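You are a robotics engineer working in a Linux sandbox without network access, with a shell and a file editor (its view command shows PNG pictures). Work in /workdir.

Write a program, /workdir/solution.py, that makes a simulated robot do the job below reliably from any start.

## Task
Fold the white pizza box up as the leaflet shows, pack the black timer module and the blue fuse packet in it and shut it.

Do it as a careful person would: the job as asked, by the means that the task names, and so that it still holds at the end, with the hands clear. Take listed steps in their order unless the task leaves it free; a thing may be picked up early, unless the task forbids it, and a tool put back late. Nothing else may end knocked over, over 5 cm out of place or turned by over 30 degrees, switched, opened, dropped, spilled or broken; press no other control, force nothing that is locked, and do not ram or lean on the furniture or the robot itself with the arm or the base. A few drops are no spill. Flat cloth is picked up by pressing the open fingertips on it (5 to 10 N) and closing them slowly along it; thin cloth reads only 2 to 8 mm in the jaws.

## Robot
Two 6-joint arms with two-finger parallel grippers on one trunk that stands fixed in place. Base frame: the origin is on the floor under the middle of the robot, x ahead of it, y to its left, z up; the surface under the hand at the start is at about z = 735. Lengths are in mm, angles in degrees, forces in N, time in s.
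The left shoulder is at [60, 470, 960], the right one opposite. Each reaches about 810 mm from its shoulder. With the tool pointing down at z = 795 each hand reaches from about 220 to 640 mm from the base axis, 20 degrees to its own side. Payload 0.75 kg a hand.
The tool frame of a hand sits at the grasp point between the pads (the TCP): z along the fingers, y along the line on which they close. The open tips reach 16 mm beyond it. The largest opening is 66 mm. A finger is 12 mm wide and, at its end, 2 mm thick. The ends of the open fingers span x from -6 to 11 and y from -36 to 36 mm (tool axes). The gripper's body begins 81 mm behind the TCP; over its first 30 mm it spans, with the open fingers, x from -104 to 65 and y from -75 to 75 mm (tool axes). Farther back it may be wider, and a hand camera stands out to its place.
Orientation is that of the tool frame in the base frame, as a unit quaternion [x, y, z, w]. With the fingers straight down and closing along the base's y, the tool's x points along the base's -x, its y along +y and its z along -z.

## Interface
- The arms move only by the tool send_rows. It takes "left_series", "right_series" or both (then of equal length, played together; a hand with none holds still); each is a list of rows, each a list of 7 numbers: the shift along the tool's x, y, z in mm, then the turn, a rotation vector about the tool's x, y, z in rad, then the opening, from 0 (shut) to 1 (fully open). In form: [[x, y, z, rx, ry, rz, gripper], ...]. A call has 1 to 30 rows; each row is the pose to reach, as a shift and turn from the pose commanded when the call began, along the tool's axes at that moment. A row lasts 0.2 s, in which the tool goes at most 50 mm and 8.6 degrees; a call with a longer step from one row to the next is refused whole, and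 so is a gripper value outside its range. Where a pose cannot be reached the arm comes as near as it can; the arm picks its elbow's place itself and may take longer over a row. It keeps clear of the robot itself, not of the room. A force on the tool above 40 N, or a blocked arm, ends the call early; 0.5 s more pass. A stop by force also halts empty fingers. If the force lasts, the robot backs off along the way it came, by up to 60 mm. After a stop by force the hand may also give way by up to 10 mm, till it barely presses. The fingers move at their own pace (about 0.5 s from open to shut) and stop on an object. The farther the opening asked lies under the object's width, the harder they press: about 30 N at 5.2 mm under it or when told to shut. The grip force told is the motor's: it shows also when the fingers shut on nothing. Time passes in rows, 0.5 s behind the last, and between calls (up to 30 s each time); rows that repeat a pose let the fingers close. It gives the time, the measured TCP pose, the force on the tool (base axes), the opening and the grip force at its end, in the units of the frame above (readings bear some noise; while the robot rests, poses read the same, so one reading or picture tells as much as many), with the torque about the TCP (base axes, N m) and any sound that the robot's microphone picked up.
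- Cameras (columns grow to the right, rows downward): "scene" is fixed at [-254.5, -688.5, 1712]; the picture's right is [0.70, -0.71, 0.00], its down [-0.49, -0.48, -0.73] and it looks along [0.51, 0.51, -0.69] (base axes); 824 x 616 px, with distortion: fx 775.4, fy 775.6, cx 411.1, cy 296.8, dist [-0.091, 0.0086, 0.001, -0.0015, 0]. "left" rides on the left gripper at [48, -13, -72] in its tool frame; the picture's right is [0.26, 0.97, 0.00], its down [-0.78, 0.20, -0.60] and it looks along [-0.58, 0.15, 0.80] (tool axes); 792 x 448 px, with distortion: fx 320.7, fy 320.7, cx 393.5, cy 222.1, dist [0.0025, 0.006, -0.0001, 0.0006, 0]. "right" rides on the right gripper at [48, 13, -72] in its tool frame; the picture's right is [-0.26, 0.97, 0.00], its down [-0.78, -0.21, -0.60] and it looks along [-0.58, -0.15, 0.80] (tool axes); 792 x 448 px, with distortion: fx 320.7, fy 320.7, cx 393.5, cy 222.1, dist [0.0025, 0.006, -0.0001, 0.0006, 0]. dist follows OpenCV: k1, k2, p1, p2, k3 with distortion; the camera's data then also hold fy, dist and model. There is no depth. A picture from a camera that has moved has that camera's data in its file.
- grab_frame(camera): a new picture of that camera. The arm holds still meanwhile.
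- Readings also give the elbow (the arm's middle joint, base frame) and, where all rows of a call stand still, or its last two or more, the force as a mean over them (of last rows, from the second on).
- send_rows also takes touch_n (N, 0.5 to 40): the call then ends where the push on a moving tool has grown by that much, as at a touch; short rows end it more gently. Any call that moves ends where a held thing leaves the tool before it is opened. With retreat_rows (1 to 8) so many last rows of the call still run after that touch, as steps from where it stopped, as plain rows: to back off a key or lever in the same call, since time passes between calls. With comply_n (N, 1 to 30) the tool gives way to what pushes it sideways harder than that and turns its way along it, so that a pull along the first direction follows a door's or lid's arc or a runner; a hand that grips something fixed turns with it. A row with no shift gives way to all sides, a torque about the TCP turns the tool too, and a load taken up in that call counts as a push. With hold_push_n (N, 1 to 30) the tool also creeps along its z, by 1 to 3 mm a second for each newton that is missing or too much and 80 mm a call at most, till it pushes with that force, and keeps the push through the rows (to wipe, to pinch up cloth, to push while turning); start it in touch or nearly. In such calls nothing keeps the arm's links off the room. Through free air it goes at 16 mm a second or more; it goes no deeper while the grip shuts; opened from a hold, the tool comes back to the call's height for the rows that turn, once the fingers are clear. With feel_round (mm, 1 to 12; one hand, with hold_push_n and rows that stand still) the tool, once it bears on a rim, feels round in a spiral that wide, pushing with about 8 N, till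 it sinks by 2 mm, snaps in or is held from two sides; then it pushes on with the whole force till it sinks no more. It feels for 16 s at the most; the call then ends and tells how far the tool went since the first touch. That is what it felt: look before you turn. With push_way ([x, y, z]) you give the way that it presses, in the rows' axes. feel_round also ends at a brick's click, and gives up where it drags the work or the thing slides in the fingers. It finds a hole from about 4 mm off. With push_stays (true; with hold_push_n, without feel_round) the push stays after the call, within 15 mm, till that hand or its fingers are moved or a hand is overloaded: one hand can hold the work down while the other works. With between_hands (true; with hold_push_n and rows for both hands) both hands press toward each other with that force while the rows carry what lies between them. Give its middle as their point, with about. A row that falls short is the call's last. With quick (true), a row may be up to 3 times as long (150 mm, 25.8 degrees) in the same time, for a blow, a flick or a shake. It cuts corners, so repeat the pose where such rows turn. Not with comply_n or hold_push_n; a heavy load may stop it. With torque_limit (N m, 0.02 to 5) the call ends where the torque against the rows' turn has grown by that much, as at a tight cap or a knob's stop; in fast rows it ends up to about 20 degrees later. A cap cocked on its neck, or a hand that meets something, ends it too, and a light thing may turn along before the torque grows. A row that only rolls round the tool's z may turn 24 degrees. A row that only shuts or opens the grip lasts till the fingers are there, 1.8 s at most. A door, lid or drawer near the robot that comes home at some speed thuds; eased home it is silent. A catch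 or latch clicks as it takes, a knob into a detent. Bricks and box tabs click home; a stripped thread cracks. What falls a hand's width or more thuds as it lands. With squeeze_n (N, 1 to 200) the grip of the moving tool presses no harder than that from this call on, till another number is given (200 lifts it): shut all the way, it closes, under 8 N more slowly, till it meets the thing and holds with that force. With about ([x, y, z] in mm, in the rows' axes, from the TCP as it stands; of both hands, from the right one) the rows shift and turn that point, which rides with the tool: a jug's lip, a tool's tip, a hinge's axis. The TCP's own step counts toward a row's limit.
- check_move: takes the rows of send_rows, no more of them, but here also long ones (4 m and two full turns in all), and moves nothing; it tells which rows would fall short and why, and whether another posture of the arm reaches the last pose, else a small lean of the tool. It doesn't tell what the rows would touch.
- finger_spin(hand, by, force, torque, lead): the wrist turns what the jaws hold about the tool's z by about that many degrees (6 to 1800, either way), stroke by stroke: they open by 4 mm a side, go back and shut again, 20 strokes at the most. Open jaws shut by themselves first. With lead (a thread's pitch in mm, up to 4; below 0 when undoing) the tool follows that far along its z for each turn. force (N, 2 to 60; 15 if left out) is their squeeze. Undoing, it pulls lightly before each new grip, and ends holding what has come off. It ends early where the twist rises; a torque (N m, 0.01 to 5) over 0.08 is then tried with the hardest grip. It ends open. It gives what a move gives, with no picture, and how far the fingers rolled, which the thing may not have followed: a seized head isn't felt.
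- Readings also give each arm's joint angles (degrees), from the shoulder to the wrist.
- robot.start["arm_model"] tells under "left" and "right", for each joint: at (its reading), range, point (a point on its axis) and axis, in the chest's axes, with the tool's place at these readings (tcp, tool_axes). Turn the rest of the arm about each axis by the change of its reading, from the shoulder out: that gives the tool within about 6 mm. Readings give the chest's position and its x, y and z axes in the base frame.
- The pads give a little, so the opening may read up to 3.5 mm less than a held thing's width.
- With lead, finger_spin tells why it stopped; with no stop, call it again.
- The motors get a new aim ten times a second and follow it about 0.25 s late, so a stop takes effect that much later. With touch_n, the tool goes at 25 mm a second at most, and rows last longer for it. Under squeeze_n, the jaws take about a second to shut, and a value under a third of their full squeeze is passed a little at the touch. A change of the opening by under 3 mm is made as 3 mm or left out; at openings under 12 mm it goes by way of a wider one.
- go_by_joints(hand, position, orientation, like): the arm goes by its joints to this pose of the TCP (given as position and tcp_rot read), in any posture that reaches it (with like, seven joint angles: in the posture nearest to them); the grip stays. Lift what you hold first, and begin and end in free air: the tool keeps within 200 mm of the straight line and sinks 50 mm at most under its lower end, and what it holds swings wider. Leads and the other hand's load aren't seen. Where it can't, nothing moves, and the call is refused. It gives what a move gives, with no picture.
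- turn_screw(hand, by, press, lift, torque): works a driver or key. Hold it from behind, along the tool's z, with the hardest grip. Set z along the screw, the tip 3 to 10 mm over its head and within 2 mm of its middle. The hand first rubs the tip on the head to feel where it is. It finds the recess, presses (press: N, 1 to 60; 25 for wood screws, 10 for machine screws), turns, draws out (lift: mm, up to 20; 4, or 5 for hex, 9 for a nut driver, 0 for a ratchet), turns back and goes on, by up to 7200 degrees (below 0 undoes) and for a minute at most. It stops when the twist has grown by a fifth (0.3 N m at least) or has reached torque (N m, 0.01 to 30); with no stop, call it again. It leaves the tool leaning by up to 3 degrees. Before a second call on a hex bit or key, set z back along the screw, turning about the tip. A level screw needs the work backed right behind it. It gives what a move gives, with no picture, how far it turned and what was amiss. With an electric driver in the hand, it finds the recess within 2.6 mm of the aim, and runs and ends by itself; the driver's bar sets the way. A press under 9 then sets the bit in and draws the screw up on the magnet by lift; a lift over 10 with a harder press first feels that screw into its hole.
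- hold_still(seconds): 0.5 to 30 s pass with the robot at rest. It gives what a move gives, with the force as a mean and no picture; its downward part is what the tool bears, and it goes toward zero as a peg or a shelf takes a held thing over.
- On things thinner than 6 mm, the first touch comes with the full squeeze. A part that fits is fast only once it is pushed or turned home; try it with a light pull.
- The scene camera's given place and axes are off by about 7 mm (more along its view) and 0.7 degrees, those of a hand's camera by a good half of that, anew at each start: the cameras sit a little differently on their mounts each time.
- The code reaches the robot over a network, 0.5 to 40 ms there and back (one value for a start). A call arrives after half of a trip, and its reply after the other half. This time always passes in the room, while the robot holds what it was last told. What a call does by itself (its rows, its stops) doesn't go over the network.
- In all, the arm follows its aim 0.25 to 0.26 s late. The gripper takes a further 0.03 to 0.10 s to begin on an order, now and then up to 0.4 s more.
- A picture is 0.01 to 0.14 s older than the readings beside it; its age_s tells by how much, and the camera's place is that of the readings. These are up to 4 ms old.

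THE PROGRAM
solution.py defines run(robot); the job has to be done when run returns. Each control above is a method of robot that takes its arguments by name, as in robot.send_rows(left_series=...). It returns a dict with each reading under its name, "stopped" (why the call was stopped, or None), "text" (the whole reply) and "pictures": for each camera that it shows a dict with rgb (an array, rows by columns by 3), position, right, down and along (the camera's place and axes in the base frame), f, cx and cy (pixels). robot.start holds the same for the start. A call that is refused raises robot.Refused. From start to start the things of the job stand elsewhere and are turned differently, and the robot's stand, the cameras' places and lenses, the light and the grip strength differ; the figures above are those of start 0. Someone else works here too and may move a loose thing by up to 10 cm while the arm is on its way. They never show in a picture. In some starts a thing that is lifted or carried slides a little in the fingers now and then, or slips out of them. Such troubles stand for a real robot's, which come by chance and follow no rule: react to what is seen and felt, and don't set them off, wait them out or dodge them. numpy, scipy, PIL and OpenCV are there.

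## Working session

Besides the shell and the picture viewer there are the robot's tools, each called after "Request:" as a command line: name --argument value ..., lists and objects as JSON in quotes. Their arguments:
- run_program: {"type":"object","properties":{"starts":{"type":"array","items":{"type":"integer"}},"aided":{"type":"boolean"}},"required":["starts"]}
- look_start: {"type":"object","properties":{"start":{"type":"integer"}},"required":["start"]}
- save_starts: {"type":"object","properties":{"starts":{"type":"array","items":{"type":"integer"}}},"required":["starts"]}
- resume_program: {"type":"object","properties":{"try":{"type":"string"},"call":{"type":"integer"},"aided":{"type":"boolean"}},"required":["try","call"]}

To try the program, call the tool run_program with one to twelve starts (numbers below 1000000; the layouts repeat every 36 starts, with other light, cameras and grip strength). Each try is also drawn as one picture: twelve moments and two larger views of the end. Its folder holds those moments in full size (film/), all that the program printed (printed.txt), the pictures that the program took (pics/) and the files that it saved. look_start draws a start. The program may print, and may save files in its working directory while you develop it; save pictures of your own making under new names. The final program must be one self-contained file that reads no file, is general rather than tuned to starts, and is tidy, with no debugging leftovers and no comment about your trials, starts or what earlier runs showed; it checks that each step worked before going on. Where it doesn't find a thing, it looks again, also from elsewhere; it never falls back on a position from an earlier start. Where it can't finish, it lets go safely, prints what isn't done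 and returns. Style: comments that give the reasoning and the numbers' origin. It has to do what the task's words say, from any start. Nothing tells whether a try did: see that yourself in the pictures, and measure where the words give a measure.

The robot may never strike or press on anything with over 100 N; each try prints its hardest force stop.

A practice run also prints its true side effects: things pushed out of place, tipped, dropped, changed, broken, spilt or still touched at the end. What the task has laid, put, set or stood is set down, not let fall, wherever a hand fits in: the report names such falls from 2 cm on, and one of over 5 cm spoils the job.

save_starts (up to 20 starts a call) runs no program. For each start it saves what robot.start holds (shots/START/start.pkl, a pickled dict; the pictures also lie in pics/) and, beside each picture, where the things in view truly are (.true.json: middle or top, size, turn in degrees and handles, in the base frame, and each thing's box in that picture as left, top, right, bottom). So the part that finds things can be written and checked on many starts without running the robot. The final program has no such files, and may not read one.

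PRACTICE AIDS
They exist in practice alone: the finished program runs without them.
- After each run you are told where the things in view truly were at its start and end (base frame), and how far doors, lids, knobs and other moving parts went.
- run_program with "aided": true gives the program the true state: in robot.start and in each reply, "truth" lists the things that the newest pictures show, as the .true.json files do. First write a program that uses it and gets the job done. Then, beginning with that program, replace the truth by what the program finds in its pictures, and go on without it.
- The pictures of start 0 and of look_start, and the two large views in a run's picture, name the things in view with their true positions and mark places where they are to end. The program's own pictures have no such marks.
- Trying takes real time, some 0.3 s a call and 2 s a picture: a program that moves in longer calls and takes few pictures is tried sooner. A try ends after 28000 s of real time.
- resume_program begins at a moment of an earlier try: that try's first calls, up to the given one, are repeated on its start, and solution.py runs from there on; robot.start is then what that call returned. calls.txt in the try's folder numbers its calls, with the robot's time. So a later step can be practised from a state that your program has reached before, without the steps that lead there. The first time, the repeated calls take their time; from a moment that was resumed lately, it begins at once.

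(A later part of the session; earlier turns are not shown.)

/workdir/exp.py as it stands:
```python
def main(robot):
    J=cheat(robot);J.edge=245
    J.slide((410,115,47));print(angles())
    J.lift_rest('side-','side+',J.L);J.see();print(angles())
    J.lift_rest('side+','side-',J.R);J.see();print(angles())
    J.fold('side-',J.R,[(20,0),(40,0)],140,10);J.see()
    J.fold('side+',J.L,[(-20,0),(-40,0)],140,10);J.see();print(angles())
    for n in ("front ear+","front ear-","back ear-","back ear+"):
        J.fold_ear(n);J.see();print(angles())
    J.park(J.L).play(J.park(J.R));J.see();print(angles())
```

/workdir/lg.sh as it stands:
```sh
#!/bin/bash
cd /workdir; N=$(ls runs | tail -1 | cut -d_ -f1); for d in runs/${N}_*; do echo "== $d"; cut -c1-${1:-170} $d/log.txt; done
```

Request:
run_program --starts '[33]' --aided true

```text
start 33: the program ran to its end; ended at 136 s after 75 calls; force stops 0; side effects: ship box right front ear is still touched; picture: runs/029_start33/film.png
truly, at the start (base frame, mm): white pizza box middle [401.0, 39.0, 736.0], turned -3.0 degrees; black timer module middle [427.0, -329.0, 752.0], turned -172.0 degrees; white pizza box inside top [401.0, 41.0, 738.0], turned -3.0 degrees; blue fuse packet middle [416.0, -250.0, 752.0], turned -172.0 degrees; white pizza box left side middle [288.0, 46.0, 736.0], turned to 0.0 degrees (shut 90.0, open 0.0); white pizza box left back ear middle [293.0, 128.0, 736.0], turned to 0.0 degrees (shut 90.0, open 0.0); white pizza box back wall middle [405.0, 122.0, 736.0], turned to -0.0 degrees (shut 90.0, open 0.0); white pizza box front wall middle [396.0, -44.0, 736.0], turned to -0.0 degrees (shut 90.0, open 0.0); white pizza box left front ear middle [283.0,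 -39.0, 736.0], turned to -0.0 degrees (shut 90.0, open 0.0); white pizza box wall top middle [394.0, -69.0, 736.0], turned to -0.0 degrees (shut 90.0, open 0.0); white pizza box inner wall middle [393.0, -93.0, 736.0], turned to 0.0 degrees (shut 90.0, open 0.0); white pizza box left lid wing middle [308.0, 209.0, 736.0], turned to 0.0 degrees (shut 90.0, open 0.0); white pizza box lid middle [410.0, 200.0, 736.0], turned to -0.0 degrees (shut 90.0, open 0.0); white pizza box right side middle [514.0, 32.0, 736.0], turned to 0.0 degrees (shut 90.0, open 0.0); small goods board middle [421.0, -284.0, 739.0], turned -172.0 degrees; white pizza box right back ear middle [518.0, 115.0, 736.0], turned to 0.0 degrees (shut 90.0, open 0.0)
truly, at the end (base frame, mm): white pizza box middle [417.0, 137.0, 737.0], turned 37.0 degrees; black timer module middle [427.0, -329.0, 752.0], turned -172.0 degrees; blue fuse packet middle [416.0, -250.0, 752.0], turned -172.0 degrees; white pizza box right front ear middle [502.0, 145.0, 762.0], turned to 120.8 degrees (shut 90.0, open 0.0); white pizza box left side middle [342.0, 79.0, 758.0], turned to 81.1 degrees (shut 90.0, open 0.0); white pizza box right side middle [493.0, 194.0, 758.0], turned to 80.6 degrees (shut 90.0, open 0.0); white pizza box left front ear middle [393.0, 11.0, 758.0], turned to -0.9 degrees (shut 90.0, open 0.0); white pizza box front wall middle [468.0, 70.0, 737.0], turned to 0.3 degrees (shut 90.0, open 0.0); white pizza box left back ear middle [292.0, 145.0, 758.0], turned to -0.9 degrees (shut 90.0, open 0.0); white pizza box back wall middle [367.0, 203.0, 737.0], turned to 0.0 degrees (shut 90.0, open 0.0); white pizza box wall top middle [483.0, 50.0, 737.0], turned to 0.1 degrees (shut 90.0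, open 0.0); white pizza box inner wall middle [498.0, 31.0, 737.0], turned to -0.0 degrees (shut 90.0, open 0.0); white pizza box right back ear middle [443.0, 260.0, 758.0], turned to -0.6 degrees (shut 90.0, open 0.0); white pizza box lid middle [320.0, 265.0, 737.0], turned to 0.1 degrees (shut 90.0, open 0.0); white pizza box left lid wing middle [236.0, 205.0, 737.0], turned to 1.3 degrees (shut 90.0, open 0.0); white pizza box right lid wing middle [400.0, 329.0, 737.0], turned to 1.4 degrees (shut 90.0, open 0.0)
truly, parts that move: white pizza box left side turns from 90 (shut) to 0 (open) degrees: 0 at the start, 0 to 137.6 on the way, 81.1 at the end; white pizza box left back ear turns from 90 (shut) to 0 (open) degrees: 0 at the start, -7.6 to 0.3 on the way, -0.9 at the end; white pizza box back wall turns from 90 (shut) to 0 (open) degrees: -0 at the start, -0 to 13.6 on the way, 0 at the end; white pizza box front wall turns from 90 (shut) to 0 (open) degrees: -0 at the start, -0 to 2.4 on the way, 0.3 at the end; white pizza box left front ear turns from 90 (shut) to 0 (open) degrees: -0 at the start, -7.6 to 0.5 on the way, -0.9 at the end; white pizza box wall top turns from 90 (shut) to 0 (open) degrees: -0 at the start, -0 to 0.2 on the way, 0.1 at the end; white pizza box inner wall turns from 90 (shut) to 0 (open) degrees: 0 at the start, 0 to 0 on the way, -0 at the end; white pizza box left lid wing turns from 90 (shut) to 0 (open) degrees: 0 at the start, 0 to 1.4 on the way, 1.3 at the end
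^^^^^^^^^^^^^^^^^^
  File "solution.py", line 191, in play
    def play(self, *others, **opt): return self.arm.bot.play({p.arm: p for p in (self, *others) if len(p)}, **opt)
                                           ~~~~~~~~~~~~~~~~~^^^^^^^^^^^^^^^^^^^^^^^^^^^^^^^^^^^^^^^^^^^^^^^^^^^^^^
  File "solution.py", line 213, in play
    raise Trouble((short or [r['stopped']])[0])
<run_path>.Trouble: stopped in row 4 (left hand): the held thing left the tool; the commanded pose is now the measured one
```

```bash
cd /workdir && ./lg.sh | grep -v '^  File\|^    '
```

```text
== runs/029_start33
slide [ 9.3 75.9 50.4] 1 [ 60. 185.   3.] [-65. -85.   3.] 29 29
slide [-12.7   1.   12.4] 1 [ 60. 185.   3.] [-65. -85.   3.] 30 30
slide [-9.  -2.9  4.1] 1 [ 60. 185.   3.] [-65. -85.   3.] 30 30
#12  |[415.9 116.4  44.8]
  way left (1, 0) 23
  hold right [-111.5    0.     3. ] 30 [ 0.2  0.3 -0.9]
  top [ 55.2   0.  172.8] [ 35.8  -1.5 170.3] [-0.4 -0.6 -1.7] [-1.4 -5.8 22.5] #26 si-=2 |[418.9 117.1  44. ] t2
#29 si-=10 |[420.4 121.3  44.5]
  way right (-1, 15) -9
  hold left [111.5   0.    3. ] 29 [ 0.2 -0.4 -0.9]
  top [-38.3   0.  159.4] [-42.    1.3 158.2] [-10.3  -1.8   0. ] [-6.7  3.  26. ] #37 fr=2 ba=14 li=6 si-=29 si+=46 wi+=9 |[447.7 146.8  40.1] t46
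#40 si-=16 si+=14 |[424.8 120.5  44.7]
  way right (-1, 30) -11
  hold left [20. -0.  3.] 25 [ 0.2 -0.6 -0.8]
  top [-68.1  -0.   23.1] [-70.1   2.1  26. ] [0.8 0.1 4.1] [-2.9  2.8 21.7] #47 si-=137 fe-=-4 be-=-4 si+=14 |[425.3 120.1  44.6]
  way left (1, -15) 22
  hold right [-40.   0.   3.] 14 [ 0.   0.5 -0.9]
  top [68.1  0.  23.1] [70.3 -1.1 26.1] [1.5 5.5 6.7] [-5.1 -6.9 22.7] #57 si-=82 si+=137 fe+=-4 be+=-4 |[426.2 120.3  44.5]
#60 si-=82 si+=82 |[427.4 121.6  44.4]
  way left (1, 15) 1
  way right (-1, 0) -213
  hold right [-45.   0.   3.] 16 [ 0.3  0.4 -0.9]
  top [ 75.4 -28.5  29.6] 17.2 [ 58.  -35.2  32.4] [-5.2 -8.6 -4.7] [ 0.6  8.2 15.3] #72 si-=81 si+=92 fe+=94 |[412.3 141.5  41.2] t2
  [stopped] 73 stopped in row 4 (left hand): the held thing left the tool; the commanded pose is now the measured one
Traceback (most recent call last):
<run_path>.Trouble: stopped in row 4 (left hand): the held thing left the tool; the commanded pose is now the measured one
```

```bash
cd /workdir; ls; wc -l src/*.py exp.py
```

```text
__pycache__
ana.py
cam.py
dry.py
exp.py
fit0.py
fit1.py
fit2.py
fit3.py
geo0.py
gv.py
idk.py
idk2.py
idk3.py
idk4.py
kin.py
lg.sh
lib0.py
log.txt
mk.sh
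mont.py
pics
rec.pkl
runs
shots
solution.py
src
start0
tmp
top.py
true_poses.npy
  216 src/a_base.py
   52 src/b_box.py
  154 src/d_ops.py
   52 src/z_debug.py
   10 exp.py
  484 total
```

```bash
cd /workdir; cat src/a_base.py
```

```text
import numpy as np, cv2
from scipy.spatial.transform import Rotation as Rot
from scipy.optimize import least_squares
from scipy.ndimage import map_coordinates
from scipy.spatial.distance import cdist

class Trouble(Exception): pass
X, Y, Z = np.eye(3)
TABLE = 735.0
def unit(v):
    v = np.asarray(v, float); return v / np.linalg.norm(v)
def rmat(v):
    v = np.asarray(v, float); a = np.sqrt(v @ v)
    if a < 1e-9: return np.eye(3)
    x, y, z = v / a; K = np.array([[0, -z, y], [z, 0, -x], [-y, x, 0]])
    return np.eye(3) + np.sin(a) * K + (1 - np.cos(a)) * K @ K
def rvec(R): return Rot.from_matrix(R).as_rotvec()
def turn(axis, deg): return rmat(unit(axis) * np.radians(deg))
def sind(a): return np.sin(np.radians(a))
def cosd(a): return np.cos(np.radians(a))
def frame(z, y):
    z = unit(z); y = np.asarray(y, float); y = unit(y - z * (y @ z)); return np.column_stack([np.cross(y, z), y, z])
def leaning(way, tilt, y):
    return frame(-Z * cosd(tilt) + unit(np.asarray(way) * [1, 1, 0]) * sind(tilt), y)
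DOWN = frame(-Z, Y)

SHOULDER = {'left': np.array([60., 470, 960]), 'right': np.array([60., -470, 960])}
SIGN = {'left': -1, 'right': 1}
UPPER, KINK = np.hypot(59.5, 300), np.degrees(np.arctan2(59.5, 300))
def Rz(a):
    c, s = cosd(a), sind(a); return np.array([[c, -s, 0], [s, c, 0], [0, 0, 1]])
def Ry(a):
    c, s = cosd(a), sind(a); return np.array([[c, 0, s], [0, 1, 0], [-s, 0, c]])
def chain(hand, q):
    s = SIGN[hand]; S = SHOULDER[hand]
    R0 = Rz(s * q[0]); R1 = R0 @ Ry(q[1]); e = S + R1 @ [59.5, 0, 300]
    R2 = R1 @ Ry(q[2]); w = e + 300 * R2[:, 2]
    R3 = R2 @ Rz(s * q[3]); R = R3 @ Ry(q[4]) @ Rz(s * q[5])
    axes = np.array([s * Z, R0[:, 1], R0[:, 1], s * R2[:, 2], R3[:, 1], s * R[:, 2]])
    return w + 200 * R[:, 2], R, axes, np.array([S, S, e, w, w, w])
def solve(hand, p, R, like=None):
    s = SIGN[hand]; d = p - 200 * R[:, 2] - SHOULDER[hand]; reach = np.linalg.norm(d)
    L = np.clip(reach, 50, UPPER + 299.5)
    waist = np.degrees(np.arctan2(d[1], d[0]))
    shoulder = np.degrees(np.arctan2(np.hypot(d[0], d[1]), d[2]) - np.arccos((UPPER**2 + L * L - 300**2) / (2 * UPPER * L))) - KINK
    elbow = 180 - np.degrees(np.arccos((UPPER**2 + 300**2 - L * L) / (2 * UPPER * 300))) + KINK
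    M = (Rz(waist) @ Ry(shoulder + elbow)).T @ R
    a, b, c = np.degrees([np.arctan2(M[1, 2], M[0, 2]), np.arccos(np.clip(M[2, 2], -1, 1)), np.arctan2(M[2, 1], -M[2, 0])])
    q = np.array([s * waist, shoulder, elbow, s * a, b, s * c])
    if like is not None:
        both = [q, q * [1, 1, 1, 1, -1, 1] + [0, 0, 0, 180, 0, 180]]
        both = [like + (v - like + 180) % 360 - 180 for v in both]
        q = min(both, key=lambda v: np.abs(v - like).sum())
    return q, reach

MOUNT = {'left': (np.array([48.15, -12.8, -72.4]), rmat([-.544, -.419, 1.2635])),
         'right': (np.array([48.2, 12.83, -73.5]), rmat([-.448, -.5835, 1.7605]))}
GIVE = np.array([.8, .25, .3, 1., .8, 3.])
def finger(side, width=66.): return np.array([3.25, side * width / 2, 15.9])
TIP = finger(0)

class Arm:
    def __init__(self, bot, hand):
        self.bot, self.hand = bot, hand
        self.cal = np.zeros(17)
        self.cp, self.cR = self.read_pose()
        self.grip = self.width / 66
        self.way = np.zeros(6); self.trim = np.zeros(6)
        self.goal = self.pose(); self.load = np.zeros(3); self.last = None
    def read_pose(self):
        r = self.bot.reply
        return np.array(r[self.hand + '_position'], float), Rot.from_quat(r[self.hand + '_tcp_rot']).as_matrix()
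    @property
    def q(self): return np.delete(np.array(self.bot.reply[self.hand + '_joint angles'], float), 2)
    @property
    def width(self): return self.bot.reply[self.hand + '_grip_width']
    @property
    def force(self): return np.array(self.bot.reply[self.hand + '_ft_force'], float)
    def pose(self, q=None, cal=None):
        cal = self.cal if cal is None else cal
        p, R = chain(self.hand, (self.q if q is None else q) + cal[:6])[:2]
        B = rmat(np.radians([cal[15], cal[16], 0])); S = SHOULDER[self.hand]
        return S + B @ (p - S) + cal[12:15], B @ R
    def camera(self, q=None, cal=None):
        cal = self.cal if cal is None else cal
        p, R = self.pose(q, cal); m, M = MOUNT[self.hand]
        return p + R @ (m + cal[6:9]), R @ rmat(np.radians(cal[9:12])) @ M
    def point(self, off=TIP):
        p, R = self.pose(); return p + R @ off
    def joints_for(self, p, R, like=None):
        B = rmat(np.radians([self.cal[15], self.cal[16], 0])); S = SHOULDER[self.hand]
        q, reach = solve(self.hand, S + B.T @ (p - self.cal[12:15] - S), B.T @ R, None if like is None else like + self.cal[:6])
        return q - self.cal[:6], reach
    def aim(self, q, load, at):
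        p, R, axes, pts = chain(self.hand, q)
        lever = lambda x: np.cross(axes, (x - pts) / 1000)
        ge, gw = -lever(pts[2])[:, 2], -lever(pts[3])[:, 2]
        gt = -lever(pts[3] + 100 * R[:, 2] - 25 * R[:, 0])[:, 2]
        sag = np.array([0, 3.24 * ge[1] + 1.8 * (gw[1] - ge[1]) + 2 * (gt[1] - gw[1]), 2.05 * gw[2] + 1.0 * (gt[2] - gw[2]), 6.2 * gt[3], 3.3 * gt[4], 0])
        stick = np.array([.25, .18 + 1.15 * abs(gt[1]), .5, .16, .18, .33])
        return q - sag + GIVE * (lever(p + R @ at) @ load), stick
    def commands(self, path):
        out = [(self.cp, self.cR, self.grip)]; q = self.q
        if self.last is None: self.last = self.aim(q, np.zeros(3), TIP)[0]
        for p, R, grip, load, at in path:
            q, reach = self.joints_for(p, R, q)
            aim, stick = self.aim(q, load, at)
            self.way = np.clip(self.way + (aim - self.last) / 0.08, -1, 1); self.last = aim
            out.append((*chain(self.hand, aim + stick * self.way + self.trim)[:2], grip))
        self.grip, self.goal, self.load = grip, (p, R), load
        return out
    def rows(self, commands):
        rows = [[*map(float, self.cR.T @ (p - self.cp)), *map(float, rvec(self.cR.T @ R)), float(np.clip(grip, 0, 1))] for p, R, grip in commands]
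        self.cp, self.cR = commands[-1][:2]
        return rows
    def path(self): return Path(self)
    def spheres(self, pose=None, width=None):
        p, R = pose or self.goal
        return hand_spheres(self.hand, p, R, self.grip * 66 if width is None else width)
    def fit(self, p, R, like=None):
        """Joints for a pose, and how many mm or degrees it stays inside reach and joint limits."""
        q, reach = self.joints_for(p, R, like)
        return q, min(REACH - reach, *(q - LIMITS[0]), *(LIMITS[1] - q))
    def resync(self):
        p, R = self.pose(); self.trim[:] = 0; self.way[:] = 0; self.goal = p, R; self.load = np.zeros(3)
        self.last = self.aim(self.q, self.load, TIP)[0]
        self.cp, self.cR = chain(self.hand, self.last)[:2]
        self.bot.take(self.bot.robot.go_by_joints(hand=self.hand, position=self.cp.tolist(), orientation=Rot.from_matrix(self.cR).as_quat().tolist(), like=np.insert(self.q, 2, 0).tolist()))
    def settle(self, at=TIP, tol=1.0, tries=3):
        for _ in range(tries):
            p, R = self.goal
            if np.linalg.norm(self.point(at) - p - R @ at) < tol: break
            e = self.joints_for(p, R, self.q)[0] - self.q
            off = np.abs(e) > 0.09
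            self.trim += np.where(off & (np.sign(e) * self.way > 0.9), np.clip(e, -.5, .5), 0)
            self.way = np.where(off, np.sign(e), self.way)
            self.bot.play({self: [(p, R, self.grip, self.load, at)]})

REACH = 588.
LIMITS = np.array([[-170, -100, 6, -170, -100, -170], [170, 68, 174, 170, 120, 170]])
def hand_spheres(hand, p, R, width):
    S = [(x, y, -93, 20) for x in (-17, 17) for y in (-58, -29, 0, 29, 58)]
    S += [(-82, 0, -120, 30), (-45, 0, -130, 22), (50, 13 * SIGN[hand], -77, 17), (0, 0, -130, 30), (0, 0, -168, 32)]
    S += [(x, s * (width / 2 + y), z, r) for s in (-1, 1) for x, y, z, r in ((0, 17, -55, 24), (0, 11, -30, 16), (2, 6, -10, 10))]
    S = np.array(S, float); S[:, :3] = p + S[:, :3] @ R.T
    wrist, elbow = chain(hand, solve(hand, p, R)[0])[3][[3, 2]]
    return np.vstack([S, [[*(wrist + (elbow - wrist) * t), 40] for t in (0, .2, .4, .6)]])
def gap(A, B):
    if not len(A) or not len(B): return 99.
    return (cdist(A[:, :3], B[:, :3]) - A[:, 3:] - B[:, 3]).min()
def room_gap(S):
    plate = np.hypot(np.maximum(S[:, 0] - 180, 0), np.maximum(S[:, 2] - 838, 0))
    return (np.minimum(plate, S[:, 2] - TABLE + 10) - S[:, 3]).min()
def low_corner(R):
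    c = np.array([[x, y, 15.9] for x in (-1.76, 8.25) for y in (-1.5, 1.5)])
    h = c @ R[2]; return c[h < h.min() + .2].mean(0)

class Path(list):
    def __init__(self, arm):
        self.arm = arm; self.end = (*arm.goal, arm.grip, arm.load, TIP)
    def add(self, point, R=None, at=None, grip=None, load=(0, 0, 0)):
        p0, R0, g0, l0, a0 = self.end
        R = R0 if R is None else R; at = a0 if at is None else at
        self.end = (point - R @ at, R, g0 if grip is None else grip, np.asarray(load, float), at)
        self.append(self.end); return self
    def to(self, point=None, R=None, at=None, grip=None, load=(0, 0, 0), step=25., n=None):
        p0, R0, g0, l0, a0 = self.end; at = a0 if at is None else at
        a = p0 + R0 @ at; b = a if point is None else np.asarray(point, float); R = R0 if R is None else R
        w = rvec(R0.T @ R); far = max(np.linalg.norm(b - a), np.linalg.norm(b - R @ at - p0))
        n = n or max(1, int(np.ceil(max(far / step, np.degrees(np.linalg.norm(w)) / 5.5))))
        for t in np.arange(1, n + 1) / n:
            self.add(a + (b - a) * t, R0 @ rmat(w * t), at, grip, l0 + (np.asarray(load) - l0) * t)
        return self
    def by(self, d, **k):
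        p, R, _, _, at = self.end; at = k.get('at', at); return self.to(p + R @ at + d, **k)
    def wait(self, n):
        self.extend([self.end] * n); return self
    def over(self, point, R, at=TIP, grip=None, high=75.):
        """Up, across and down again; the wrist turns as it would between the two postures."""
        arm = self.arm; arm.trim[:] = 0
        p0, R0 = self.end[:2]; a = p0 + R0 @ TIP; b = point - R @ at + R @ TIP
        a[2] = max(a[2], TABLE + high); b[2] = max(b[2], TABLE + high)
        self.to(a, at=TIP)
        q0 = arm.joints_for(a - R0 @ TIP, R0, arm.q)[0]; q1 = arm.joints_for(b - R @ TIP, R)[0]
        roll = (q1[5] - q0[5]) + (q1[3] - q0[3]) * cosd((q0[4] + q1[4]) / 2) - (q1[0] - q0[0])
        lean = rmat(np.cross(R0[:, 2], R[:, 2]) / max(np.sinc(np.arccos(np.clip(R0[:, 2] @ R[:, 2], -1, 1)) / np.pi), 1e-6))
        twist = np.degrees(rvec((lean @ R0).T @ R)[2]); twist += 360 * round((SIGN[arm.hand] * roll - twist) / 360)
        w = rvec(lean); n = int(max(1, np.ceil(max(np.linalg.norm(b - a) / 30, np.hypot(np.degrees(np.linalg.norm(w)), twist) / 6.5))))
        for t in np.arange(1, n + 1) / n: self.add(a + (b - a) * t, rmat(w * t) @ R0 @ Rz(twist * t), TIP, grip)
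        return self.to(point, R, at)
    def play(self, *others, **opt): return self.arm.bot.play({p.arm: p for p in (self, *others) if len(p)}, **opt)

class Bot:
    def __init__(self, robot):
        self.robot = robot; self.reply = dict(robot.start); self.sounds = []
        self.left, self.right = Arm(self, 'left'), Arm(self, 'right')
    def other(self, arm): return self.right if arm is self.left else self.left
    def take(self, reply):
        self.reply.update(reply); return reply
    def play(self, paths, **opt):
        n = max(map(len, paths.values()))
        coarse = {a: a.commands(list(p) + [p[-1]] * (n - len(p))) for a, p in paths.items()}; paths = {a: [] for a in paths}
        for i in range(n):
            steps = {a: (c[i + 1][0] - c[i][0], rvec(c[i][1].T @ c[i + 1][1])) for a, c in coarse.items()}
            parts = 1 + int(max(max(np.linalg.norm(d) / 46, np.linalg.norm(w) / np.radians(8)) for d, w in steps.values()))
            for a, (d, w) in steps.items():
                p, R, _ = coarse[a][i]; paths[a] += [(p + d * t, R @ rmat(w * t), coarse[a][i + 1][2]) for t in np.arange(1, parts + 1) / parts]
        for i in range(0, len(paths[a]), 30):
            r = self.take(self.robot.send_rows(**{a.hand + '_series': a.rows(p[i:i + 30]) for a, p in paths.items()}, **opt))
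            short = [v for k, v in r.items() if 'out of reach' in k]
            if short or r['stopped']:
                for a in paths: a.resync()
                raise Trouble((short or [r['stopped']])[0])
        return r
    def hold(self, seconds): self.take(self.robot.hold_still(seconds=seconds))
    def grab(self, name): return self.robot.grab_frame(camera=name)['pictures'][name]
```

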